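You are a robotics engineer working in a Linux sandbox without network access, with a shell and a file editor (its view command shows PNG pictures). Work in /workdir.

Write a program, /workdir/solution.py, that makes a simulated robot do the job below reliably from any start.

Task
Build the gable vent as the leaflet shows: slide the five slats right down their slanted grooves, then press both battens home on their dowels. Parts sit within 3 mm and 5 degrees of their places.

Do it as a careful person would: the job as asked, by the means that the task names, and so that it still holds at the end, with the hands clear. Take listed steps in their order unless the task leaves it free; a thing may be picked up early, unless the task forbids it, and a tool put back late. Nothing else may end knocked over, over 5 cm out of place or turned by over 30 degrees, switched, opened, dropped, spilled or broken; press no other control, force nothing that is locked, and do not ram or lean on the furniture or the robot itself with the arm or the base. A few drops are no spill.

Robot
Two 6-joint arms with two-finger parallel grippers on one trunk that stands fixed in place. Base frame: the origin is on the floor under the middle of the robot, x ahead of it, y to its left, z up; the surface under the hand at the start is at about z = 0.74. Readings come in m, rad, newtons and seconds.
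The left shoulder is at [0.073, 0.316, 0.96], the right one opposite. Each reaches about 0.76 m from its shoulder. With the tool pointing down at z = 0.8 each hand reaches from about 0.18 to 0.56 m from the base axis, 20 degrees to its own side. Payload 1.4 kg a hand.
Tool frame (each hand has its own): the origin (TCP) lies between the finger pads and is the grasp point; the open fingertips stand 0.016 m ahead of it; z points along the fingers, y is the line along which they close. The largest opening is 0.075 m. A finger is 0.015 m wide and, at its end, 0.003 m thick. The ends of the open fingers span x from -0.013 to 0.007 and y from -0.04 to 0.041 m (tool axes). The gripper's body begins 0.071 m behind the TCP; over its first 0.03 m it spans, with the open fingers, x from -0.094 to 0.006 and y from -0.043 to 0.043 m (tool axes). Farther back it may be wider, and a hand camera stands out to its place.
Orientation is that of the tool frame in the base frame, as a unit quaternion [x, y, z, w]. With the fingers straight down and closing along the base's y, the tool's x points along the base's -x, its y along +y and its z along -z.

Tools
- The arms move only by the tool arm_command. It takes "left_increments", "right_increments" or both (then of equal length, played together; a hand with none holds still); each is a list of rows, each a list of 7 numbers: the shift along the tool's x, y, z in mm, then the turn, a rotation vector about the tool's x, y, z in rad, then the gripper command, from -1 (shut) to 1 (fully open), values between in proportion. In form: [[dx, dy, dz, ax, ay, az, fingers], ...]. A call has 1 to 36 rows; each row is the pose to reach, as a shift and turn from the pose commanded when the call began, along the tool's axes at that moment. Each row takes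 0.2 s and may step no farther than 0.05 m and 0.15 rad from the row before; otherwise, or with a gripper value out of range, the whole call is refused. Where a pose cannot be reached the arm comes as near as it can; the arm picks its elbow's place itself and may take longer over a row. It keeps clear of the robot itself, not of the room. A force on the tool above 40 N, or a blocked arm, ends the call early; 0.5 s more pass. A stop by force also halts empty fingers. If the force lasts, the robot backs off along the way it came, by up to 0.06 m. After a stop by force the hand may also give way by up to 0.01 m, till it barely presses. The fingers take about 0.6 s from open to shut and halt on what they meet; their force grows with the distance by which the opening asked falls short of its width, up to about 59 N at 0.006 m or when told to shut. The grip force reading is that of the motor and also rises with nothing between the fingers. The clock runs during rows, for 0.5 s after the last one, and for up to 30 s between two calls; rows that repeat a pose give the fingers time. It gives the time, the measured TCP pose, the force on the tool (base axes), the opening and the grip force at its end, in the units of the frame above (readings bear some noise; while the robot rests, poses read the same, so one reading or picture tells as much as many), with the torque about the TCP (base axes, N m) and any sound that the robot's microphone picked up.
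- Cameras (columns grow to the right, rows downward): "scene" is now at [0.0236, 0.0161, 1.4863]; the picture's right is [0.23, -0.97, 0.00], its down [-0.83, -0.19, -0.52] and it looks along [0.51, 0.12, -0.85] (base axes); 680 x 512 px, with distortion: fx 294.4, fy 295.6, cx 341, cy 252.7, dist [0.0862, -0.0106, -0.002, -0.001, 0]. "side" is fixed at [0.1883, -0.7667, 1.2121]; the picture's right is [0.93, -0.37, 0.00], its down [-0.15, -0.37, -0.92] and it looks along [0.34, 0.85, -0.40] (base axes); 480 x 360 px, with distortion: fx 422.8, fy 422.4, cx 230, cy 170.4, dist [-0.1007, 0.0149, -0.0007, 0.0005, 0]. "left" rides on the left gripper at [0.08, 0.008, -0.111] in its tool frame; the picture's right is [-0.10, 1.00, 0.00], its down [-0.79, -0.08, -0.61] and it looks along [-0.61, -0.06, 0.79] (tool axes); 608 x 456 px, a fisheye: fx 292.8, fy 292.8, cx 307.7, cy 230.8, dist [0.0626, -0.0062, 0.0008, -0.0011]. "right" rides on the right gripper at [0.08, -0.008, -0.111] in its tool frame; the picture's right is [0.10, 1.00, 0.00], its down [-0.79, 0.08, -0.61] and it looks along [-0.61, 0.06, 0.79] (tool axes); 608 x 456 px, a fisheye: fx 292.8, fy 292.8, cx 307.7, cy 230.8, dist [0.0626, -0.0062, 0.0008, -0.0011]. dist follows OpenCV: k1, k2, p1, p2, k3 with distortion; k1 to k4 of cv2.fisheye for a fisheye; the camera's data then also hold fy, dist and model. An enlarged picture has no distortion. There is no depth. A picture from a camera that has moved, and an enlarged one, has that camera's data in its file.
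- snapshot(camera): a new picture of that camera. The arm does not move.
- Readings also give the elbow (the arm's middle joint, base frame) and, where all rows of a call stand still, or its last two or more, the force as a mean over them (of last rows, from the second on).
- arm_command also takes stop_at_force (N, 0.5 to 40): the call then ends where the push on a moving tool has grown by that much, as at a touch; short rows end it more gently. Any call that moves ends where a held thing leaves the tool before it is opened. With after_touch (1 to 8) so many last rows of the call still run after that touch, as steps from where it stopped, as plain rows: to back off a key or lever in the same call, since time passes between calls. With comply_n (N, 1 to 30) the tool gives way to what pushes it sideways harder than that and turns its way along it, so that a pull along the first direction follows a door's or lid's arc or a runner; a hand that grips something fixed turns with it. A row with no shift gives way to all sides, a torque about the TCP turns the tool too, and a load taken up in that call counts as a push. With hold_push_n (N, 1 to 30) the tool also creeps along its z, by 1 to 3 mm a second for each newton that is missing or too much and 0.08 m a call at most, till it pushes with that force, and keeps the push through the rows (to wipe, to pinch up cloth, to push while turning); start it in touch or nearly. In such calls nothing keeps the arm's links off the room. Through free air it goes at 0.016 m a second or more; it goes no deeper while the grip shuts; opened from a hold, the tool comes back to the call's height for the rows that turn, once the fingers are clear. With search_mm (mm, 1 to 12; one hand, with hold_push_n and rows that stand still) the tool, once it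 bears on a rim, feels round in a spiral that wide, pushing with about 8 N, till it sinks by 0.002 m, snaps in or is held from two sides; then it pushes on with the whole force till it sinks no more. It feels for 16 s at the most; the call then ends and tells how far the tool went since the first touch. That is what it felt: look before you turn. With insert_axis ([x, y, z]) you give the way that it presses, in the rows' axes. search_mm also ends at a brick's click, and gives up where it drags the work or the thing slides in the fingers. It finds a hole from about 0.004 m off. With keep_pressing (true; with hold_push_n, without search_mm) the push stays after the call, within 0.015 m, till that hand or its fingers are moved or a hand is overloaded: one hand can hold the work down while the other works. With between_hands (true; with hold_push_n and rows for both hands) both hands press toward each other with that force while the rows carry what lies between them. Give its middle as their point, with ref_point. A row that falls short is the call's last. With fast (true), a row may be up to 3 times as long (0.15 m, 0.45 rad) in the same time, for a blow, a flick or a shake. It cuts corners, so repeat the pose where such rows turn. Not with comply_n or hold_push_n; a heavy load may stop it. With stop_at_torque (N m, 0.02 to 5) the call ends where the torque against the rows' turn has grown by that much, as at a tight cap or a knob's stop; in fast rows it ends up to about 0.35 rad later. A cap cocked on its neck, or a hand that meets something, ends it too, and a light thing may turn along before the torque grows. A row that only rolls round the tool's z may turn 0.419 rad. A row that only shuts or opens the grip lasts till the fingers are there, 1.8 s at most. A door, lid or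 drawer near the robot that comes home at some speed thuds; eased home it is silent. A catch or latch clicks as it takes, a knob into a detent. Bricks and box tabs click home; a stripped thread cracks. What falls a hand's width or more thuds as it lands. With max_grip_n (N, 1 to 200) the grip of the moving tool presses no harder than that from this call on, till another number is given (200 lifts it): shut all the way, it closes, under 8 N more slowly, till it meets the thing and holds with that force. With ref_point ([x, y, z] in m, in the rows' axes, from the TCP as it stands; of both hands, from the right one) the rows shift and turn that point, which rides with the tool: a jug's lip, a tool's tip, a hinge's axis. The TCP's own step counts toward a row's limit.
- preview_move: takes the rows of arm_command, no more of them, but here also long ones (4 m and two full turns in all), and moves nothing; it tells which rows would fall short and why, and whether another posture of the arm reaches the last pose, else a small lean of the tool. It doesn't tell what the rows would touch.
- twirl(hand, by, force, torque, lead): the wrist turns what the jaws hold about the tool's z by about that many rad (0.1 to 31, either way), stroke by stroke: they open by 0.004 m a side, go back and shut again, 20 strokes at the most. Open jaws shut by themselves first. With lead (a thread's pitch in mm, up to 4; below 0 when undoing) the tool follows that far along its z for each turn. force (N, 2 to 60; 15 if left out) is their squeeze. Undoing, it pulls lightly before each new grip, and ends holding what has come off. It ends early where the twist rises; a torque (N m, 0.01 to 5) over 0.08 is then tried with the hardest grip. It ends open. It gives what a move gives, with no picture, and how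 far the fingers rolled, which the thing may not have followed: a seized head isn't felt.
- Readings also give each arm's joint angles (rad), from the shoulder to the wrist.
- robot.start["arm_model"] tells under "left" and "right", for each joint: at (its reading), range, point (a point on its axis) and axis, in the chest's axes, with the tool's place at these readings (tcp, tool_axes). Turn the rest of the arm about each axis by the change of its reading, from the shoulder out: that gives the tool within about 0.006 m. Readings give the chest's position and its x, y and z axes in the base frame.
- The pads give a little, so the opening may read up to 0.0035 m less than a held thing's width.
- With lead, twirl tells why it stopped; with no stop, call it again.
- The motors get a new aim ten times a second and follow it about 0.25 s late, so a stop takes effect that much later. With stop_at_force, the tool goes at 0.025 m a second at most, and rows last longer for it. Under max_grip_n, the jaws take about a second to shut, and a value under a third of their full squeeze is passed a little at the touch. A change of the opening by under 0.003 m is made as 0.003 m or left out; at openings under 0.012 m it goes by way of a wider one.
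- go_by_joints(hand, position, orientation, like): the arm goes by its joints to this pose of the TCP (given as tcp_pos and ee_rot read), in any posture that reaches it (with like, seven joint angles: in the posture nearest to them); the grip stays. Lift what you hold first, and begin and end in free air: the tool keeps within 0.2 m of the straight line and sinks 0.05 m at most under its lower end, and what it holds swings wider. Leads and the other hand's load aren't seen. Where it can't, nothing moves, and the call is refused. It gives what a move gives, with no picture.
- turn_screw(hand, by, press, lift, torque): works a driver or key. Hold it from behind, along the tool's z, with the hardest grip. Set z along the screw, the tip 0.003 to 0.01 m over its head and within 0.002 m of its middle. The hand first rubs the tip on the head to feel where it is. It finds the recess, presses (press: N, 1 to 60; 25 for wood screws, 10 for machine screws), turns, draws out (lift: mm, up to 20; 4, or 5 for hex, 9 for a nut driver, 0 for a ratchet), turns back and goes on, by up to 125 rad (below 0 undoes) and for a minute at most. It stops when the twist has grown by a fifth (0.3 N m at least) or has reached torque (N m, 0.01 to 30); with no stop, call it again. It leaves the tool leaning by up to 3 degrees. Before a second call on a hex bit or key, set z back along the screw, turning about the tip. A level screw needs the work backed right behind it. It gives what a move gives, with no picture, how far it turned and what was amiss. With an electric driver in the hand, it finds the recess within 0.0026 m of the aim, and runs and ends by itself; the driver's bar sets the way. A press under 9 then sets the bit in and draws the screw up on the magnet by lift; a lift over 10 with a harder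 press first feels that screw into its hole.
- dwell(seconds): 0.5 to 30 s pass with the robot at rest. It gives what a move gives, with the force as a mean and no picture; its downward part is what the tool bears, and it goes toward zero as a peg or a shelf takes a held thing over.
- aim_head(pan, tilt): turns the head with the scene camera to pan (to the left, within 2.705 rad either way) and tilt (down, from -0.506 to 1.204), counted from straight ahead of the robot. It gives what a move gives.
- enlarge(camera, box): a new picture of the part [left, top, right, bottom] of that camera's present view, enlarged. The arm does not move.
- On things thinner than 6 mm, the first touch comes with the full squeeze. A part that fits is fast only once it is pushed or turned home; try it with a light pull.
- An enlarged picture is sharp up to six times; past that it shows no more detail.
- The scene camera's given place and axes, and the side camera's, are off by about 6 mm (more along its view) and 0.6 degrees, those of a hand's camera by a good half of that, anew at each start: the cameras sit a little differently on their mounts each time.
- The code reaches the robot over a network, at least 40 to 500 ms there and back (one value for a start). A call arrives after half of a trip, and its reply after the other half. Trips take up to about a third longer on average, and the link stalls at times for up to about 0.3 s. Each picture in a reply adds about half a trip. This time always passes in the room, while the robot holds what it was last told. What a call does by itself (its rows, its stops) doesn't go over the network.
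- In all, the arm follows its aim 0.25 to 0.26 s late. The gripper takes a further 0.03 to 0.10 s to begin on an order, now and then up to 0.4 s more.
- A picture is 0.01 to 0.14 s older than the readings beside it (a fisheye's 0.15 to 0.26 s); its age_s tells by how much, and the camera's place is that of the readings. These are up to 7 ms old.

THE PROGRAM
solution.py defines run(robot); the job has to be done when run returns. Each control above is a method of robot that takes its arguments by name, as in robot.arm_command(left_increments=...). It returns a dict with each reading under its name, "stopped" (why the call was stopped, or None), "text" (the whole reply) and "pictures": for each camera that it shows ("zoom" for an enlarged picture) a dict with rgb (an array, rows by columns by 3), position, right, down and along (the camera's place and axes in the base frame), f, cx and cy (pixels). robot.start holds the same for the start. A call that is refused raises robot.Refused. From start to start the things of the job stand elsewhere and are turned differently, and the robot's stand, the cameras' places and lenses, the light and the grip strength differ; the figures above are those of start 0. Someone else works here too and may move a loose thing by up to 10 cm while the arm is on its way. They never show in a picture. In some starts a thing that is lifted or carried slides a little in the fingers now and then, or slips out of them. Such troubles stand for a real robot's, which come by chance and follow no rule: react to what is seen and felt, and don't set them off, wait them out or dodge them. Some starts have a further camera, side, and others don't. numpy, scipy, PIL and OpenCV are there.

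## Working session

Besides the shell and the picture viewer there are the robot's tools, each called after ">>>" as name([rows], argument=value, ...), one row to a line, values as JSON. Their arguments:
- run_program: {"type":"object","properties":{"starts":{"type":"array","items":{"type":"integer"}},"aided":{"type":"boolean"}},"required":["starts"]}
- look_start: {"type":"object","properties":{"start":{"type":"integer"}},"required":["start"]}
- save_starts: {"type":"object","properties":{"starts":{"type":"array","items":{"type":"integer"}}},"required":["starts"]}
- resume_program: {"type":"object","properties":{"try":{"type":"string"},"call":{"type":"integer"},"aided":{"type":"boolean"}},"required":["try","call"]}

Start 0 reads:
time_s: 0.0
left_tcp_pos: [0.1948, 0.5249, 0.9763]
left_ee_rot: [0.001, 1.0, 0.005, -0.004]
left_ft_force: [-0.4, 0.5, -0.1]
left_moment: [0.01, 0.0, 0.0]
left_finger_gap: 0.075
left_grip_force: 0.1
left_joint angles: [-0.894, 0.054, 0.0, 1.785, 1.299, 1.583, -0.894]
left_elbow: [0.0818, 0.3271, 1.224]
right_tcp_pos: [0.2741, 0.0102, 0.978]
right_ee_rot: [-0.002, 1.0, 0.001, 0.005]
right_ft_force: [-1.1, -0.4, 0.4]
right_moment: [0.0, 0.0, 0.01]
right_finger_gap: 0.075
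right_grip_force: 0.1
right_joint angles: [0.88, 0.52, 0.0, 1.173, 1.44, 1.578, 0.876]
right_elbow: [0.156, -0.1828, 1.1891]
chest position: [0.0001, -0.0002, 0.96]
chest axes: [[1.0, -0.0002, 0.0], [0.0002, 1.0, 0.0], [0.0, 0.0, 1.0]]
head pan, tilt: [0.229, 1.021]
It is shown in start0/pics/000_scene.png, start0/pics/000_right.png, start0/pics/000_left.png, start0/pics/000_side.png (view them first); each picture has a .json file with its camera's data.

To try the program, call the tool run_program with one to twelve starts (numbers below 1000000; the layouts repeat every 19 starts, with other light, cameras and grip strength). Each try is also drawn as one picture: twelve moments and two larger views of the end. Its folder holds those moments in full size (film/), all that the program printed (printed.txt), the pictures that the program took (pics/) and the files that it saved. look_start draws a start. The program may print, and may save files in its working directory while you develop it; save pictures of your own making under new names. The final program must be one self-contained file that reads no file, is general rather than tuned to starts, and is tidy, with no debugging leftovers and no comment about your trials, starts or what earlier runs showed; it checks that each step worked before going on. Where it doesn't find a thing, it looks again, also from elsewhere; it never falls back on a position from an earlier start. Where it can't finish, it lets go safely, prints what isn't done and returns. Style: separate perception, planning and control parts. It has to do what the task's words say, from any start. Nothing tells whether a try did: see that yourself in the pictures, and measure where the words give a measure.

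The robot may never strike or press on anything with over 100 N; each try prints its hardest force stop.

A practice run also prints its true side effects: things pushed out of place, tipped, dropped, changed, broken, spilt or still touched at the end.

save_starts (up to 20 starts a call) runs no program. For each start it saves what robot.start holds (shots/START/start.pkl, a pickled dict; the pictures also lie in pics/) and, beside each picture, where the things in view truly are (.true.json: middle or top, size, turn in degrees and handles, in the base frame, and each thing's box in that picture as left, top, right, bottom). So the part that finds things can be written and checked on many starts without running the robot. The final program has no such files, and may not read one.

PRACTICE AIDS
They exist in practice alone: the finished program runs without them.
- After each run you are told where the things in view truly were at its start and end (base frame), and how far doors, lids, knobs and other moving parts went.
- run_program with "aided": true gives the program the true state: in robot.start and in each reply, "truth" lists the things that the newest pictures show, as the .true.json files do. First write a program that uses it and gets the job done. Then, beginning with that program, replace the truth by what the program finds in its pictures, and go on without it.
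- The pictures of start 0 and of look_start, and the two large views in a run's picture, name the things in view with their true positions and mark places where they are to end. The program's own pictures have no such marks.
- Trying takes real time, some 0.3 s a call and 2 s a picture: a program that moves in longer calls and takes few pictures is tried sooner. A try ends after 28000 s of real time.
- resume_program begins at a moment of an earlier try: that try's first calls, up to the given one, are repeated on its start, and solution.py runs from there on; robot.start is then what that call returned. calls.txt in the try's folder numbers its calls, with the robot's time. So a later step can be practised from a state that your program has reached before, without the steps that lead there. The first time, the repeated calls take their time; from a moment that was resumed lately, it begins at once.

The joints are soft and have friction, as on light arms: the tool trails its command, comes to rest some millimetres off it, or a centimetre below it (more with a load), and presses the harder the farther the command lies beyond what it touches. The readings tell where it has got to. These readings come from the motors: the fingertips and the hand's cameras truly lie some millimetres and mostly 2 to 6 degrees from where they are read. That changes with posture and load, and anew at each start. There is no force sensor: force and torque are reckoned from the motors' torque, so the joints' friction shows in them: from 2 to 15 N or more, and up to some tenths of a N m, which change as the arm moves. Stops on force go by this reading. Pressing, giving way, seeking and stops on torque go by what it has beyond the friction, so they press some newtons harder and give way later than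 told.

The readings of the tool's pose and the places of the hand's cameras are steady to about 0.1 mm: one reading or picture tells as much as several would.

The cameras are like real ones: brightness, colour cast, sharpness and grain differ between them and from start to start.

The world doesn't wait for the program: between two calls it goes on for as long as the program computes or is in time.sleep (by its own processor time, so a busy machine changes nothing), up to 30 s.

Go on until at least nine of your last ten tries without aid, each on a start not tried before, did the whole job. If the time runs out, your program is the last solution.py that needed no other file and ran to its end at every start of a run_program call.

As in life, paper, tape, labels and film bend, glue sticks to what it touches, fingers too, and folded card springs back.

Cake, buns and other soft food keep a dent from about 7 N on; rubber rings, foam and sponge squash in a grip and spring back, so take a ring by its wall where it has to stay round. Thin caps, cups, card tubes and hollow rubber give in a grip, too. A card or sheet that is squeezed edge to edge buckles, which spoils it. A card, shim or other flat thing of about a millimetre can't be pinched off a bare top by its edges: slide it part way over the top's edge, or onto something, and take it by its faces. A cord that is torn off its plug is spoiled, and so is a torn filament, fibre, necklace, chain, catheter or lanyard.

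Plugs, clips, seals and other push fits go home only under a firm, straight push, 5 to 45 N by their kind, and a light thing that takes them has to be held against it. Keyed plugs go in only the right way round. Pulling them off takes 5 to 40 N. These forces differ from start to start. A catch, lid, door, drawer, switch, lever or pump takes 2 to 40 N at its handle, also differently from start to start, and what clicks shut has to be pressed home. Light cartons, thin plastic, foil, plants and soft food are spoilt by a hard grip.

```bash
cd /workdir; ls -laR . | head -50; for f in start0/pics/*.json; do echo $f; cat $f; echo; done; nproc; free -g; python3 -c "import cv2, scipy, numpy; print(cv2.__version__, scipy.__version__, numpy.__version__)"; pip list 2>/dev/null
```

```text
.:
total 16
drwxr-xr-x  4 agent agent 4096 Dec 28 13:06 .
drwxr-xr-x 22 root  root  4096 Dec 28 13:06 ..
drwxr-xr-x  2 agent agent 4096 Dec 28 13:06 pics
drwxr-xr-x  3 agent agent 4096 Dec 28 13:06 start0

./pics:
total 8
drwxr-xr-x 2 agent agent 4096 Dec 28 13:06 .
drwxr-xr-x 4 agent agent 4096 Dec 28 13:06 ..

./start0:
total 12
drwxr-xr-x 3 agent agent 4096 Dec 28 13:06 .
drwxr-xr-x 4 agent agent 4096 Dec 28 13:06 ..
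drwxr-xr-x 2 agent agent 4096 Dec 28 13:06 pics

./start0/pics:
total 1424
drwxr-xr-x 2 agent agent   4096 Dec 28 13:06 .
drwxr-xr-x 3 agent agent   4096 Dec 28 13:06 ..
-rw-r--r-- 1 agent agent    273 Jan  1  1970 000_left.json
-rw-r--r-- 1 agent agent 346119 Jan  1  1970 000_left.png
-rw-r--r-- 1 agent agent    273 Jan  1  1970 000_right.json
-rw-r--r-- 1 agent agent 336860 Jan  1  1970 000_right.png
-rw-r--r-- 1 agent agent    275 Jan  1  1970 000_scene.json
-rw-r--r-- 1 agent agent 466750 Jan  1  1970 000_scene.png
-rw-r--r-- 1 agent agent    278 Jan  1  1970 000_side.json
-rw-r--r-- 1 agent agent 276019 Jan  1  1970 000_side.png
start0/pics/000_left.json
{"position": [0.114, 0.532, 1.0881], "right": [0.0984, 0.9951, 0.0093], "down": [0.7917, -0.084, 0.6051], "along": [0.6029, -0.0522, -0.7961], "f": 292.8, "cx": 307.7, "cy": 230.8, "fy": 292.8, "dist": [0.0626, -0.0062, 0.0008, -0.0011], "model": "fisheye", "age_s": 0.173}
start0/pics/000_right.json
{"position": [0.1924, 0.0015, 1.0875], "right": [-0.1009, 0.9949, 0.0017], "down": [0.781, 0.0782, 0.6196], "along": [0.6163, 0.0639, -0.785], "f": 292.8, "cx": 307.7, "cy": 230.8, "fy": 292.8, "dist": [0.0626, -0.0062, 0.0008, -0.0011], "model": "fisheye", "age_s": 0.194}
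start0/pics/000_scene.json
{"position": [0.0236, 0.0161, 1.4863], "right": [0.226, -0.9741, 0.0], "down": [-0.8305, -0.1927, -0.5227], "along": [0.5092, 0.1181, -0.8525], "f": 294.4, "cx": 341.0, "cy": 252.7, "fy": 295.6, "dist": [0.0862, -0.0106, -0.002, -0.001, 0], "model": "radial", "age_s": 0.037}
start0/pics/000_side.json
{"position": [0.1883, -0.7667, 1.2121], "right": [0.9296, -0.3685, 0.0], "down": [-0.1477, -0.3727, -0.9161], "along": [0.3376, 0.8516, -0.4009], "f": 422.8, "cx": 230.0, "cy": 170.4, "fy": 422.4, "dist": [-0.1007, 0.0149, -0.0007, 0.0005, 0], "model": "radial", "age_s": 0.093}
2
               total        used        free      shared  buff/cache   available
Mem:               3           0           3           0           0           3
Swap:              0           0           0
4.12.0 1.16.1 2.3.5
```

View /workdir/start0/pics/000_scene.png

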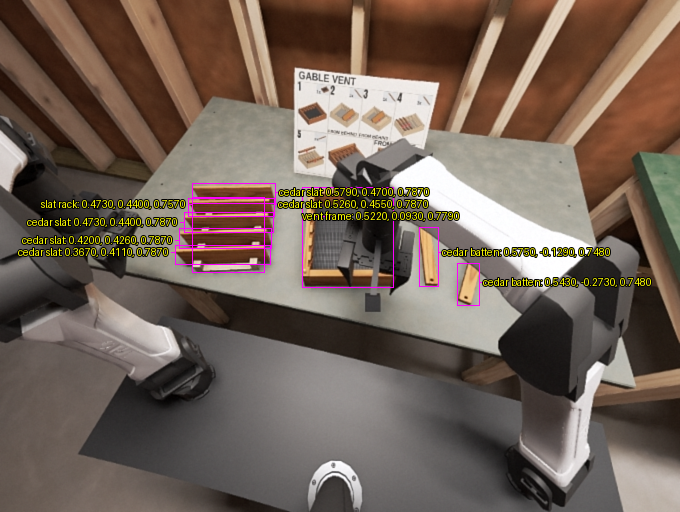

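View /workdir/start0/pics/000_right.png

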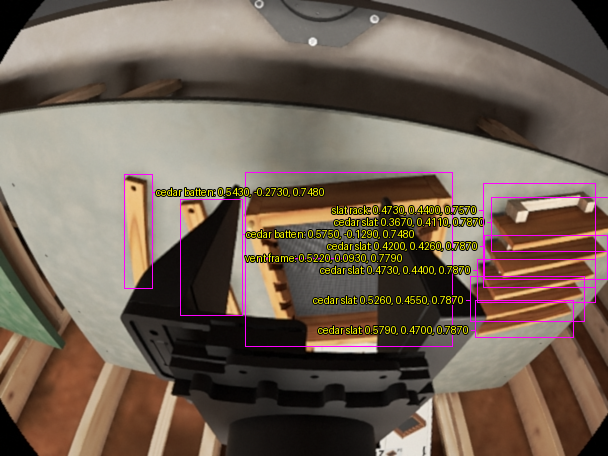

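View /workdir/start0/pics/000_left.png

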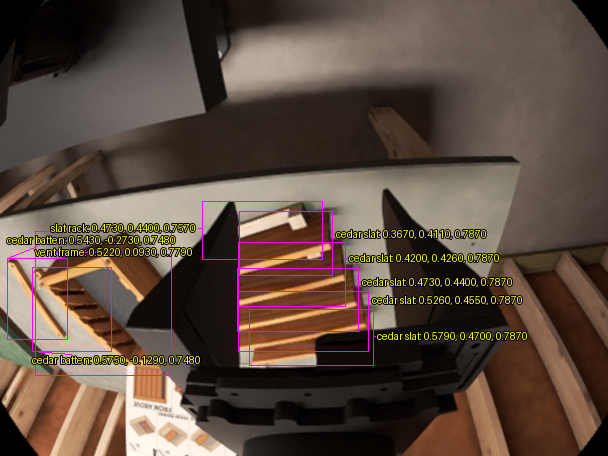

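View /workdir/start0/pics/000_side.png

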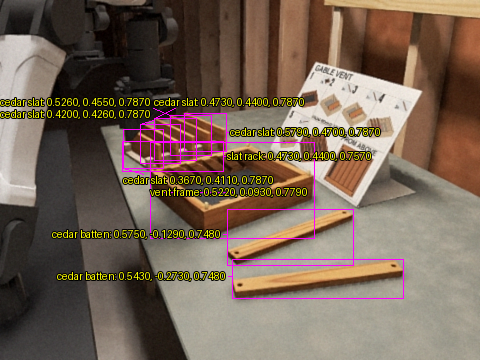

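>>> save_starts(starts=[0,1,2,3,4,5,6,7,8,9,10,11,12,13,14,15,16,17,18])

```text
shots/0: start.pkl, pics/000_scene.true.json, pics/000_right.true.json, pics/000_left.true.json, pics/000_side.true.json
shots/1: start.pkl, pics/000_scene.true.json, pics/000_right.true.json, pics/000_left.true.json, pics/000_side.true.json
shots/2: start.pkl, pics/000_scene.true.json, pics/000_right.true.json, pics/000_left.true.json, pics/000_side.true.json
shots/3: start.pkl, pics/000_scene.true.json, pics/000_right.true.json, pics/000_left.true.json, pics/000_side.true.json
shots/4: start.pkl, pics/000_scene.true.json, pics/000_right.true.json, pics/000_left.true.json, pics/000_side.true.json
shots/5: start.pkl, pics/000_scene.true.json, pics/000_right.true.json, pics/000_left.true.json, pics/000_side.true.json
shots/6: start.pkl, pics/000_scene.true.json, pics/000_right.true.json, pics/000_left.true.json, pics/000_side.true.json
shots/7: start.pkl, pics/000_scene.true.json, pics/000_right.true.json, pics/000_left.true.json, pics/000_side.true.json
shots/8: start.pkl, pics/000_scene.true.json, pics/000_right.true.json, pics/000_left.true.json, pics/000_side.true.json
shots/9: start.pkl, pics/000_scene.true.json, pics/000_right.true.json, pics/000_left.true.json, pics/000_side.true.json
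shots/10: start.pkl, pics/000_scene.true.json, pics/000_right.true.json, pics/000_left.true.json, pics/000_side.true.json
shots/11: start.pkl, pics/000_scene.true.json, pics/000_right.true.json, pics/000_left.true.json, pics/000_side.true.json
shots/12: start.pkl, pics/000_scene.true.json, pics/000_right.true.json, pics/000_left.true.json, pics/000_side.true.json
shots/13: start.pkl, pics/000_scene.true.json, pics/000_right.true.json, pics/000_left.true.json, pics/000_side.true.json
shots/14: start.pkl, pics/000_scene.true.json, pics/000_right.true.json, pics/000_left.true.json, pics/000_side.true.json
shots/15: start.pkl, pics/000_scene.true.json, pics/000_right.true.json, pics/000_left.true.json, pics/000_side.true.json
shots/16: start.pkl, pics/000_scene.true.json, pics/000_right.true.json, pics/000_left.true.json, pics/000_side.true.json
shots/17: start.pkl, pics/000_scene.true.json, pics/000_right.true.json, pics/000_left.true.json, pics/000_side.true.json
shots/18: start.pkl, pics/000_scene.true.json, pics/000_right.true.json, pics/000_left.true.json, pics/000_side.true.json
```

```bash
cd /workdir; ls -R shots/0; cat shots/0/pics/000_scene.true.json; echo; python3 -c "
import pickle
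d=pickle.load(open('shots/0/start.pkl','rb'))
for k,v in d.items():
    if k=='pictures':
        for c,p in v.items(): print(c,{a:(b if a!='rgb' else b.shape) for a,b in p.items()})
    else: print(k,repr(v))
"
```

```text
shots/0:
pics
start.pkl

shots/0/pics:
000_left.json
000_left.png
000_left.true.json
000_right.json
000_right.png
000_right.true.json
000_scene.json
000_scene.png
000_scene.true.json
000_side.json
000_side.png
000_side.true.json
{"time_s": 0.0, "things": [{"name": "vent frame", "centre": [0.522, 0.093, 0.779], "size": [0.254, 0.305, 0.078], "yaw": -77.0, "tilt": 0, "foot_top_z": [0.74, 0.818], "box": [302, 187, 393, 287]}, {"name": "cedar slat", "centre": [0.367, 0.411, 0.787], "size": [0.228, 0.01, 0.07], "yaw": -75.0, "tilt": 0, "foot_top_z": [0.752, 0.822], "box": [175, 245, 270, 264]}, {"name": "cedar slat", "centre": [0.42, 0.426, 0.787], "size": [0.228, 0.01, 0.07], "yaw": -75.0, "tilt": 0, "foot_top_z": [0.752, 0.822], "box": [179, 228, 271, 248]}, {"name": "cedar slat", "centre": [0.473, 0.44, 0.787], "size": [0.228, 0.01, 0.07], "yaw": -75.0, "tilt": 0, "foot_top_z": [0.752, 0.822], "box": [184, 212, 273, 232]}, {"name": "cedar slat", "centre": [0.526, 0.455, 0.787], "size": [0.228, 0.01, 0.07], "yaw": -75.0, "tilt": 0, "foot_top_z": [0.752, 0.822], "box": [188, 198, 274, 216]}, {"name": "cedar slat", "centre": [0.579, 0.47, 0.787], "size": [0.228, 0.01, 0.07], "yaw": -75.0, "tilt": 0, "foot_top_z": [0.752, 0.822], "box": [192, 183, 275, 203]}, {"name": "cedar batten", "centre": [0.575, -0.129, 0.748], "size": [0.032, 0.305, 0.016], "yaw": -80.0, "tilt": 0, "foot_top_z": [0.74, 0.756], "box": [419, 227, 438, 286]}, {"name": "cedar batten", "centre": [0.543, -0.273, 0.748], "size": [0.032, 0.305, 0.016], "yaw": 78.0, "tilt": 0, "foot_top_z":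 [0.74, 0.756], "box": [457, 263, 479, 305]}, {"name": "slat rack", "centre": [0.473, 0.44, 0.757], "size": [0.169, 0.27, 0.034], "yaw": -75.0, "tilt": 0, "foot_top_z": [0.74, 0.774], "box": [192, 197, 264, 272]}]}
stopped None
text 'time_s: 0.0\nleft_tcp_pos: [0.1948, 0.5249, 0.9763]\nleft_ee_rot: [0.001, 1.0, 0.005, -0.004]\nleft_ft_force: [-0.4, 0.5, -0.1]\nleft_moment: [0.01, 0.0, 0.0]\nleft_finger_gap: 0.075\nleft_grip_force: 0.1\nleft_joint angles: [-0.894, 0.054, 0.0, 1.785, 1.299, 1.583, -0.894]\nleft_elbow: [0.0818, 0.3271, 1.224]\nright_tcp_pos: [0.2741, 0.0102, 0.978]\nright_ee_rot: [-0.002, 1.0, 0.001, 0.005]\nright_ft_force: [-1.1, -0.4, 0.4]\nright_moment: [0.0, 0.0, 0.01]\nright_finger_gap: 0.075\nright_grip_force: 0.1\nright_joint angles: [0.88, 0.52, 0.0, 1.173, 1.44, 1.578, 0.876]\nright_elbow: [0.156, -0.1828, 1.1891]\nchest position: [0.0001, -0.0002, 0.96]\nchest axes: [[1.0, -0.0002, 0.0], [0.0002, 1.0, 0.0], [0.0, 0.0, 1.0]]\nhead pan, tilt: [0.229, 1.021]'
time_s 0.0
left_tcp_pos [0.1948, 0.5249, 0.9763]
left_ee_rot [0.001, 1.0, 0.005, -0.004]
left_ft_force [-0.4, 0.5, -0.1]
left_moment [0.01, 0.0, 0.0]
left_finger_gap 0.075
left_grip_force 0.1
left_joint angles [-0.894, 0.054, 0.0, 1.785, 1.299, 1.583, -0.894]
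left_elbow [0.0818, 0.3271, 1.224]
right_tcp_pos [0.2741, 0.0102, 0.978]
right_ee_rot [-0.002, 1.0, 0.001, 0.005]
right_ft_force [-1.1, -0.4, 0.4]
right_moment [0.0, 0.0, 0.01]
right_finger_gap 0.075
right_grip_force 0.1
right_joint angles [0.88, 0.52, 0.0, 1.173, 1.44, 1.578, 0.876]
right_elbow [0.156, -0.1828, 1.1891]
chest position [0.0001, -0.0002, 0.96]
chest axes [[1.0, -0.0002, 0.0], [0.0002, 1.0, 0.0], [0.0, 0.0, 1.0]]
head pan, tilt [0.229, 1.021]
scene {'position': array([0.0236, 0.0161, 1.4863]), 'right': array([ 0.226 , -0.9741,  0.    ]), 'down': array([-0.8305, -0.1927, -0.5227]), 'along': array([ 0.5092,  0.1181, -0.8525]), 'f': 294.4, 'cx': 341.0, 'cy': 252.7, 'fy': 295.6, 'dist': array([ 0.0862, -0.0106, -0.002 , -0.001 ,  0.    ]), 'model': 'radial', 'age_s': 0.037, 'rgb': (512, 680, 3)}
right {'position': array([0.1924, 0.0015, 1.0875]), 'right': array([-0.1009,  0.9949,  0.0017]), 'down': array([0.781 , 0.0782, 0.6196]), 'along': array([ 0.6163,  0.0639, -0.785 ]), 'f': 292.8, 'cx': 307.7, 'cy': 230.8, 'fy': 292.8, 'dist': array([ 0.0626, -0.0062,  0.0008, -0.0011]), 'model': 'fisheye', 'age_s': 0.194, 'rgb': (456, 608, 3)}
left {'position': array([0.114 , 0.532 , 1.0881]), 'right': array([0.0984, 0.9951, 0.0093]), 'down': array([ 0.7917, -0.084 ,  0.6051]), 'along': array([ 0.6029, -0.0522, -0.7961]), 'f': 292.8, 'cx': 307.7, 'cy': 230.8, 'fy': 292.8, 'dist': array([ 0.0626, -0.0062,  0.0008, -0.0011]), 'model': 'fisheye', 'age_s': 0.173, 'rgb': (456, 608, 3)}
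side {'position': array([ 0.1883, -0.7667,  1.2121]), 'right': array([ 0.9296, -0.3685,  0.    ]), 'down': array([-0.1477, -0.3727, -0.9161]), 'along': array([ 0.3376,  0.8516, -0.4009]), 'f': 422.8, 'cx': 230.0, 'cy': 170.4, 'fy': 422.4, 'dist': array([-0.1007,  0.0149, -0.0007,  0.0005,  0.    ]), 'model': 'radial', 'age_s': 0.093, 'rgb': (360, 480, 3)}
arm_model {'left': {'at': [-0.89291, 0.05393, 0.0, 1.78617, 1.29835, 1.58249, -0.89378], 'range': [[-2.58309, 3.01942], [-1.53589, 2.05949], [0.0, 0.0], [0.03491, 3.05433], [-1.53589, 1.53589], [0.03491, 3.10669], [-2.05949, 2.05949]], 'point': [[0.06, 0.3, -0.0409], [0.0726, 0.3156, 0.0], [0.0726, 0.3156, 0.0], [0.0815, 0.3267, 0.2636], [0.2396, 0.5231, 0.2563], [0.2645, 0.554, 0.1824], [0.2395, 0.5236, 0.147]], 'axis': [[0.0, 0.0, -1.0], [-0.7789, 0.6271, 0.0], [0.0, 0.0, 0.0], [-0.7789, 0.6271, 0.0], [-0.7789, 0.6271, 0.0], [0.6271, 0.7789, 0.0032], [0.0071, -0.0098, 0.9999]], 'slides': [False, False, False, False, False, False, False], 'tcp': [0.1946, 0.5249, 0.0163], 'tool_axes': [[-1.0, 0.0008, 0.0071], [0.0009, 1.0, 0.0097], [-0.0071, 0.0098, -0.9999]]}, 'right': {'at': [0.87982, 0.52063, 0.0, 1.17234, 1.44077, 1.57708, 0.87633], 'range': [[-2.58309, 3.01942], [-1.53589, 2.05949], [0.0, 0.0], [0.03491, 3.05433], [-1.53589, 1.53589], [0.03491, 3.10669], [-2.05949, 2.05949]], 'point': [[0.06, -0.3, -0.0409], [0.0727, -0.2846, 0.0], [0.0727, -0.2846, 0.0], [0.1564, -0.1834, 0.229], [0.3161, 0.0097, 0.2587], [0.3416, 0.0405, 0.185], [0.3168, 0.0102, 0.1494]], 'axis': [[0.0, 0.0, 1.0], [-0.7706, 0.6373, 0.0], [0.0, 0.0, 0.0], [-0.7706, 0.6373, 0.0], [-0.7706, 0.6373, 0.0], [-0.6373, -0.7706, -0.0078], [0.0098, 0.002, -1.0]], 'slides': [False, False, False, False, False, False, False], 'tcp': [0.2741, 0.0103, 0.018], 'tool_axes':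 [[-0.9999, -0.0034, -0.0098], [-0.0034, 1.0, 0.002], [0.0098, 0.002, -1.0]]}}
```

```bash
cd /workdir; python3 -c "
import pickle,json,glob
for s in range(19):
    d=pickle.load(open(f'shots/{s}/start.pkl','rb'))
    T={}
    for f in glob.glob(f'shots/{s}/pics/*.true.json'):
        for t in json.load(open(f))['things']:
            T[(t['name'],tuple(t['centre']))]=t
    print('---',s,list(d['pictures']),d['left_tcp_pos'],d['right_tcp_pos'],d['chest position'],d['head pan, tilt'])
    n=0
    for k,t in sorted(T.items()):
        if t['name']=='cedar slat':
            n+=1
            if n not in(1,5): continue
        print('   ',t['name'],t['centre'],t['size'],t['yaw'],t['tilt'],t['foot_top_z'])
"
python3 -c "
import cv2,numpy as np
ims=[cv2.imread(f'shots/{s}/pics/000_scene.png') for s in range(19)]
print([i.shape for i in ims])
ims=[cv2.resize(i,(680,512)) for i in ims]
ims.append(np.zeros_like(ims[0]))
import os
os.makedirs('v',exist_ok=True)
for k in range(0,20,6):
    b=ims[k:k+6]
    while len(b)<6:b.append(np.zeros_like(ims[0]))
    cv2.imwrite(f'v/m{k}.png',np.vstack([np.hstack(b[:3]),np.hstack(b[3:])]))
"
```

```text
--- 0 ['scene', 'right', 'left', 'side'] [0.1948, 0.5249, 0.9763] [0.2741, 0.0102, 0.978] [0.0001, -0.0002, 0.96] [0.229, 1.021]
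    cedar batten [0.543, -0.273, 0.748] [0.032, 0.305, 0.016] 78.0 0 [0.74, 0.756]
    cedar batten [0.575, -0.129, 0.748] [0.032, 0.305, 0.016] -80.0 0 [0.74, 0.756]
    cedar slat [0.367, 0.411, 0.787] [0.228, 0.01, 0.07] -75.0 0 [0.752, 0.822]
    cedar slat [0.579, 0.47, 0.787] [0.228, 0.01, 0.07] -75.0 0 [0.752, 0.822]
    slat rack [0.473, 0.44, 0.757] [0.169, 0.27, 0.034] -75.0 0 [0.74, 0.774]
    vent frame [0.522, 0.093, 0.779] [0.254, 0.305, 0.078] -77.0 0 [0.74, 0.818]
--- 1 ['scene', 'right', 'left', 'side'] [0.2537, 0.4726, 0.9763] [0.3032, -0.14, 0.978] [0.0001, 0.0001, 0.9599] [-0.044, 1.023]
    cedar batten [0.498, -0.423, 0.748] [0.032, 0.305, 0.016] -79.0 0 [0.74, 0.756]
    cedar batten [0.503, -0.286, 0.748] [0.032, 0.305, 0.016] 81.0 0 [0.74, 0.756]
    cedar slat [0.443, 0.23, 0.787] [0.228, 0.01, 0.07] -68.0 0 [0.752, 0.822]
    cedar slat [0.647, 0.314, 0.787] [0.228, 0.01, 0.07] -68.0 0 [0.752, 0.822]
    slat rack [0.545, 0.272, 0.757] [0.169, 0.27, 0.034] -68.0 0 [0.74, 0.774]
    vent frame [0.495, -0.068, 0.779] [0.254, 0.305, 0.078] -82.0 0 [0.74, 0.818]
--- 2 ['scene', 'right', 'left', 'side'] [0.2567, 0.4722, 0.9779] [0.303, -0.1407, 0.979] [0.0, 0.0, 0.9599] [0.038, 0.939]
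    cedar batten [0.504, -0.265, 0.748] [0.032, 0.305, 0.016] -92.0 0 [0.74, 0.756]
    cedar batten [0.538, -0.353, 0.748] [0.032, 0.305, 0.016] 82.0 0 [0.74, 0.756]
    cedar slat [0.418, 0.329, 0.787] [0.228, 0.01, 0.07] -118.0 0 [0.752, 0.822]
    cedar slat [0.613, 0.228, 0.787] [0.228, 0.01, 0.07] -118.0 0 [0.752, 0.822]
    slat rack [0.515, 0.278, 0.757] [0.169, 0.27, 0.034] -118.0 0 [0.74, 0.774]
    vent frame [0.506, -0.095, 0.779] [0.254, 0.305, 0.078] -89.0 0 [0.74, 0.818]
--- 3 ['scene', 'right', 'left', 'side'] [0.2154, 0.5086, 0.9783] [0.2684, -0.0562, 0.9789] [-0.0002, -0.0002, 0.9598] [0.272, 1.038]
    cedar batten [0.45, -0.203, 0.748] [0.032, 0.305, 0.016] -92.0 0 [0.74, 0.756]
    cedar batten [0.495, -0.277, 0.748] [0.032, 0.305, 0.016] -92.0 0 [0.74, 0.756]
    cedar slat [0.397, 0.428, 0.787] [0.228, 0.01, 0.07] -112.0 0 [0.752, 0.822]
    cedar slat [0.601, 0.345, 0.787] [0.228, 0.01, 0.07] -112.0 0 [0.752, 0.822]
    slat rack [0.499, 0.386, 0.757] [0.169, 0.27, 0.034] -112.0 0 [0.74, 0.774]
    vent frame [0.499, 0.03, 0.779] [0.254, 0.305, 0.078] -11.0 0 [0.74, 0.818]
--- 4 ['scene', 'right', 'left', 'side'] [0.2424, 0.4873, 0.978] [0.2653, -0.068, 0.9791] [-0.0001, -0.0001, 0.96] [-0.033, 0.937]
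    cedar batten [0.507, -0.222, 0.748] [0.032, 0.305, 0.016] -86.0 0 [0.74, 0.756]
    cedar batten [0.522, -0.387, 0.748] [0.032, 0.305, 0.016] 88.0 0 [0.74, 0.756]
    cedar slat [0.378, 0.267, 0.787] [0.228, 0.01, 0.07] -87.0 0 [0.752, 0.822]
    cedar slat [0.598, 0.278, 0.787] [0.228, 0.01, 0.07] -87.0 0 [0.752, 0.822]
    slat rack [0.488, 0.273, 0.757] [0.169, 0.27, 0.034] -87.0 0 [0.74, 0.774]
    vent frame [0.538, -0.012, 0.779] [0.254, 0.305, 0.078] -88.0 0 [0.74, 0.818]
--- 5 ['scene', 'right', 'left', 'side'] [0.2332, 0.4948, 0.9779] [0.2826, -0.4263, 0.9751] [0.0, 0.0, 0.9602] [0.169, 0.904]
    cedar batten [0.563, -0.25, 0.748] [0.032, 0.305, 0.016] -80.0 0 [0.74, 0.756]
    cedar batten [0.579, -0.357, 0.748] [0.032, 0.305, 0.016] -90.0 0 [0.74, 0.756]
    cedar slat [0.385, 0.301, 0.787] [0.228, 0.01, 0.07] -81.0 0 [0.752, 0.822]
    cedar slat [0.603, 0.336, 0.787] [0.228, 0.01, 0.07] -81.0 0 [0.752, 0.822]
    slat rack [0.494, 0.318, 0.757] [0.169, 0.27, 0.034] -81.0 0 [0.74, 0.774]
    vent frame [0.485, 0.008, 0.779] [0.254, 0.305, 0.078] -97.0 0 [0.74, 0.818]
--- 6 ['scene', 'right', 'left', 'side'] [0.2274, 0.502, 0.9789] [0.2669, -0.0646, 0.9809] [-0.0001, 0.0, 0.9598] [0.202, 1.054]
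    cedar batten [0.471, -0.215, 0.748] [0.032, 0.305, 0.016] -93.0 0 [0.74, 0.756]
    cedar batten [0.509, -0.283, 0.748] [0.032, 0.305, 0.016] 94.0 0 [0.74, 0.756]
    cedar slat [0.432, 0.323, 0.787] [0.228, 0.01, 0.07] -85.0 0 [0.752, 0.822]
    cedar slat [0.651, 0.341, 0.787] [0.228, 0.01, 0.07] -85.0 0 [0.752, 0.822]
    slat rack [0.541, 0.332, 0.757] [0.169, 0.27, 0.034] -85.0 0 [0.74, 0.774]
    vent frame [0.425, 0.009, 0.779] [0.254, 0.305, 0.078] 80.0 0 [0.74, 0.818]
--- 7 ['scene', 'right', 'left', 'side'] [0.1883, 0.5242, 0.9777] [0.2728, 0.0178, 0.9781] [0.0, -0.0, 0.9601] [0.134, 1.012]
    cedar batten [0.502, -0.29, 0.748] [0.032, 0.305, 0.016] 116.0 0 [0.74, 0.756]
    cedar batten [0.528, -0.12, 0.748] [0.032, 0.305, 0.016] -94.0 0 [0.74, 0.756]
    cedar slat [0.422, 0.407, 0.787] [0.228, 0.01, 0.07] -69.0 0 [0.752, 0.822]
    cedar slat [0.628, 0.487, 0.787] [0.228, 0.01, 0.07] -69.0 0 [0.752, 0.822]
    slat rack [0.525, 0.447, 0.757] [0.169, 0.27, 0.034] -69.0 0 [0.74, 0.774]
    vent frame [0.522, 0.113, 0.779] [0.254, 0.305, 0.078] -96.0 0 [0.74, 0.818]
--- 8 ['scene', 'right', 'left', 'side'] [0.2357, 0.4946, 0.9783] [0.2668, -0.0633, 0.9791] [0.0001, 0.0001, 0.96] [0.145, 1.019]
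    cedar batten [0.5, -0.251, 0.748] [0.032, 0.305, 0.016] -88.0 0 [0.74, 0.756]
    cedar batten [0.523, -0.323, 0.748] [0.032, 0.305, 0.016] 95.0 0 [0.74, 0.756]
    cedar slat [0.407, 0.311, 0.787] [0.228, 0.01, 0.07] -72.0 0 [0.752, 0.822]
    cedar slat [0.616, 0.38, 0.787] [0.228, 0.01, 0.07] -72.0 0 [0.752, 0.822]
    slat rack [0.511, 0.345, 0.757] [0.169, 0.27, 0.034] -72.0 0 [0.74, 0.774]
    vent frame [0.576, -0.021, 0.779] [0.254, 0.305, 0.078] 6.0 0 [0.74, 0.818]
--- 9 ['scene', 'right', 'left', 'side'] [0.2579, 0.4666, 0.9771] [0.3045, -0.135, 0.9786] [0.0001, -0.0, 0.96] [-0.126, 1.014]
    cedar batten [0.52, -0.463, 0.748] [0.032, 0.305, 0.016] -84.0 0 [0.74, 0.756]
    cedar batten [0.56, -0.3, 0.748] [0.032, 0.305, 0.016] -82.0 0 [0.74, 0.756]
    cedar slat [0.413, 0.25, 0.787] [0.228, 0.01, 0.07] -89.0 0 [0.752, 0.822]
    cedar slat [0.633, 0.252, 0.787] [0.228, 0.01, 0.07] -89.0 0 [0.752, 0.822]
    slat rack [0.523, 0.251, 0.757] [0.169, 0.27, 0.034] -89.0 0 [0.74, 0.774]
    vent frame [0.554, -0.067, 0.779] [0.254, 0.305, 0.078] -68.0 0 [0.74, 0.818]
--- 10 ['scene', 'right', 'left', 'side'] [0.217, 0.5112, 0.9777] [0.2706, -0.0345, 0.9792] [0.0, 0.0, 0.96] [0.11, 1.045]
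    cedar batten [0.457, -0.205, 0.748] [0.032, 0.305, 0.016] -74.0 0 [0.74, 0.756]
    cedar batten [0.584, -0.376, 0.748] [0.032, 0.305, 0.016] -91.0 0 [0.74, 0.756]
    cedar slat [0.368, 0.317, 0.787] [0.228, 0.01, 0.07] -59.0 0 [0.752, 0.822]
    cedar slat [0.557, 0.43, 0.787] [0.228, 0.01, 0.07] -59.0 0 [0.752, 0.822]
    slat rack [0.462, 0.374, 0.757] [0.169, 0.27, 0.034] -59.0 0 [0.74, 0.774]
    vent frame [0.514, 0.029, 0.779] [0.254, 0.305, 0.078] 78.0 0 [0.74, 0.818]
--- 11 ['scene', 'right', 'left', 'side'] [0.3223, 0.0976, 0.9785] [0.2911, -0.1628, 1.0084] [-0.0001, 0.0, 0.9602] [-0.016, 0.995]
    cedar batten [0.502, -0.34, 0.748] [0.032, 0.305, 0.016] -79.0 0 [0.74, 0.756]
    cedar batten [0.523, -0.516, 0.748] [0.032, 0.305, 0.016] 113.0 0 [0.74, 0.756]
    cedar slat [0.415, 0.213, 0.787] [0.228, 0.01, 0.07] -72.0 0 [0.752, 0.822]
    cedar slat [0.624, 0.283, 0.787] [0.228, 0.01, 0.07] -72.0 0 [0.752, 0.822]
    slat rack [0.519, 0.248, 0.757] [0.169, 0.27, 0.034] -72.0 0 [0.74, 0.774]
    vent frame [0.504, -0.128, 0.779] [0.254, 0.305, 0.078] -81.0 0 [0.74, 0.818]
--- 12 ['scene', 'right', 'left', 'side'] [0.2676, 0.4548, 0.9784] [0.2525, -0.4722, 1.0073] [0.0, -0.0, 0.9599] [-0.173, 0.838]
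    cedar batten [0.526, -0.291, 0.748] [0.032, 0.305, 0.016] -90.0 0 [0.74, 0.756]
    cedar batten [0.528, -0.438, 0.748] [0.032, 0.305, 0.016] -91.0 0 [0.74, 0.756]
    cedar slat [0.415, 0.244, 0.787] [0.228, 0.01, 0.07] -114.0 0 [0.752, 0.822]
    cedar slat [0.616, 0.156, 0.787] [0.228, 0.01, 0.07] -114.0 0 [0.752, 0.822]
    slat rack [0.516, 0.2, 0.757] [0.169, 0.27, 0.034] -114.0 0 [0.74, 0.774]
    vent frame [0.527, -0.114, 0.779] [0.254, 0.305, 0.078] 84.0 0 [0.74, 0.818]
--- 13 ['scene', 'right', 'left', 'side'] [0.2263, 0.4993, 1.0005] [0.266, -0.0657, 0.9777] [-0.0, 0.0001, 0.9601] [0.051, 1.075]
    cedar batten [0.481, -0.168, 0.748] [0.032, 0.305, 0.016] -91.0 0 [0.74, 0.756]
    cedar batten [0.57, -0.257, 0.748] [0.032, 0.305, 0.016] -94.0 0 [0.74, 0.756]
    cedar slat [0.414, 0.326, 0.787] [0.228, 0.01, 0.07] -97.0 0 [0.752, 0.822]
    cedar slat [0.632, 0.3, 0.787] [0.228, 0.01, 0.07] -97.0 0 [0.752, 0.822]
    slat rack [0.523, 0.313, 0.757] [0.169, 0.27, 0.034] -97.0 0 [0.74, 0.774]
    vent frame [0.463, 0.014, 0.779] [0.254, 0.305, 0.078] -84.0 0 [0.74, 0.818]
--- 14 ['scene', 'right', 'left', 'side'] [0.2, 0.5204, 0.9783] [0.2711, -0.0397, 0.9779] [-0.0, -0.0002, 0.9601] [0.25, 1.058]
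    cedar batten [0.49, -0.307, 0.748] [0.032, 0.305, 0.016] 101.0 0 [0.74, 0.756]
    cedar batten [0.553, -0.124, 0.748] [0.032, 0.305, 0.016] 85.0 0 [0.74, 0.756]
    cedar slat [0.36, 0.353, 0.787] [0.228, 0.01, 0.07] -75.0 0 [0.752, 0.822]
    cedar slat [0.573, 0.411, 0.787] [0.228, 0.01, 0.07] -75.0 0 [0.752, 0.822]
    slat rack [0.467, 0.382, 0.757] [0.169, 0.27, 0.034] -75.0 0 [0.74, 0.774]
    vent frame [0.512, 0.085, 0.779] [0.254, 0.305, 0.078] -88.0 0 [0.74, 0.818]
--- 15 ['scene', 'right', 'left', 'side'] [0.2693, 0.4576, 1.0056] [0.2947, -0.1573, 1.0299] [0.0001, -0.0002, 0.9599] [-0.072, 0.986]
    cedar batten [0.553, -0.333, 0.748] [0.032, 0.305, 0.016] -89.0 0 [0.74, 0.756]
    cedar batten [0.578, -0.54, 0.748] [0.032, 0.305, 0.016] -41.0 0 [0.74, 0.756]
    cedar slat [0.397, 0.252, 0.787] [0.228, 0.01, 0.07] -104.0 0 [0.752, 0.822]
    cedar slat [0.61, 0.197, 0.787] [0.228, 0.01, 0.07] -104.0 0 [0.752, 0.822]
    slat rack [0.503, 0.224, 0.757] [0.169, 0.27, 0.034] -104.0 0 [0.74, 0.774]
    vent frame [0.557, -0.111, 0.779] [0.254, 0.305, 0.078] 77.0 0 [0.74, 0.818]
--- 16 ['scene', 'right', 'left', 'side'] [0.2132, 0.5126, 0.9785] [0.2686, -0.0442, 0.979] [-0.0001, 0.0001, 0.9602] [0.096, 1.037]
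    cedar batten [0.509, -0.325, 0.748] [0.032, 0.305, 0.016] 92.0 0 [0.74, 0.756]
    cedar batten [0.514, -0.185, 0.748] [0.032, 0.305, 0.016] -89.0 0 [0.74, 0.756]
    cedar slat [0.402, 0.376, 0.787] [0.228, 0.01, 0.07] -85.0 0 [0.752, 0.822]
    cedar slat [0.621, 0.397, 0.787] [0.228, 0.01, 0.07] -85.0 0 [0.752, 0.822]
    slat rack [0.512, 0.387, 0.757] [0.169, 0.27, 0.034] -85.0 0 [0.74, 0.774]
    vent frame [0.497, 0.042, 0.779] [0.254, 0.305, 0.078] 14.0 0 [0.74, 0.818]
--- 17 ['scene', 'right', 'left', 'side'] [0.2261, 0.5035, 0.9767] [0.2654, -0.0671, 0.9791] [0.0, 0.0, 0.9598] [0.072, 0.962]
    cedar batten [0.504, -0.206, 0.748] [0.032, 0.305, 0.016] -81.0 0 [0.74, 0.756]
    cedar batten [0.536, -0.324, 0.748] [0.032, 0.305, 0.016] -89.0 0 [0.74, 0.756]
    cedar slat [0.42, 0.329, 0.787] [0.228, 0.01, 0.07] -86.0 0 [0.752, 0.822]
    cedar slat [0.639, 0.344, 0.787] [0.228, 0.01, 0.07] -86.0 0 [0.752, 0.822]
    slat rack [0.53, 0.336, 0.757] [0.169, 0.27, 0.034] -86.0 0 [0.74, 0.774]
    vent frame [0.472, 0.026, 0.779] [0.254, 0.305, 0.078] -175.0 0 [0.74, 0.818]
--- 18 ['scene', 'right', 'left', 'side'] [0.3173, 0.2368, 1.0228] [0.2704, -0.0347, 0.9994] [0.0, -0.0, 0.9601] [0.213, 1.025]
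    cedar batten [0.511, -0.192, 0.748] [0.032, 0.305, 0.016] -92.0 0 [0.74, 0.756]
    cedar batten [0.565, -0.331, 0.748] [0.032, 0.305, 0.016] 88.0 0 [0.74, 0.756]
    cedar slat [0.358, 0.35, 0.787] [0.228, 0.01, 0.07] -72.0 0 [0.752, 0.822]
    cedar slat [0.568, 0.418, 0.787] [0.228, 0.01, 0.07] -72.0 0 [0.752, 0.822]
    slat rack [0.463, 0.384, 0.757] [0.169, 0.27, 0.034] -72.0 0 [0.74, 0.774]
    vent frame [0.475, 0.058, 0.779] [0.254, 0.305, 0.078] -84.0 0 [0.74, 0.818]
[(512, 680, 3), (512, 680, 3), (512, 680, 3), (512, 680, 3), (512, 680, 3), (512, 680, 3), (512, 680, 3), (512, 680, 3), (512, 680, 3), (512, 680, 3), (512, 680, 3), (512, 680, 3), (512, 680, 3), (512, 680, 3), (512, 680, 3), (512, 680, 3), (512, 680, 3), (512, 680, 3), (512, 680, 3)]
```

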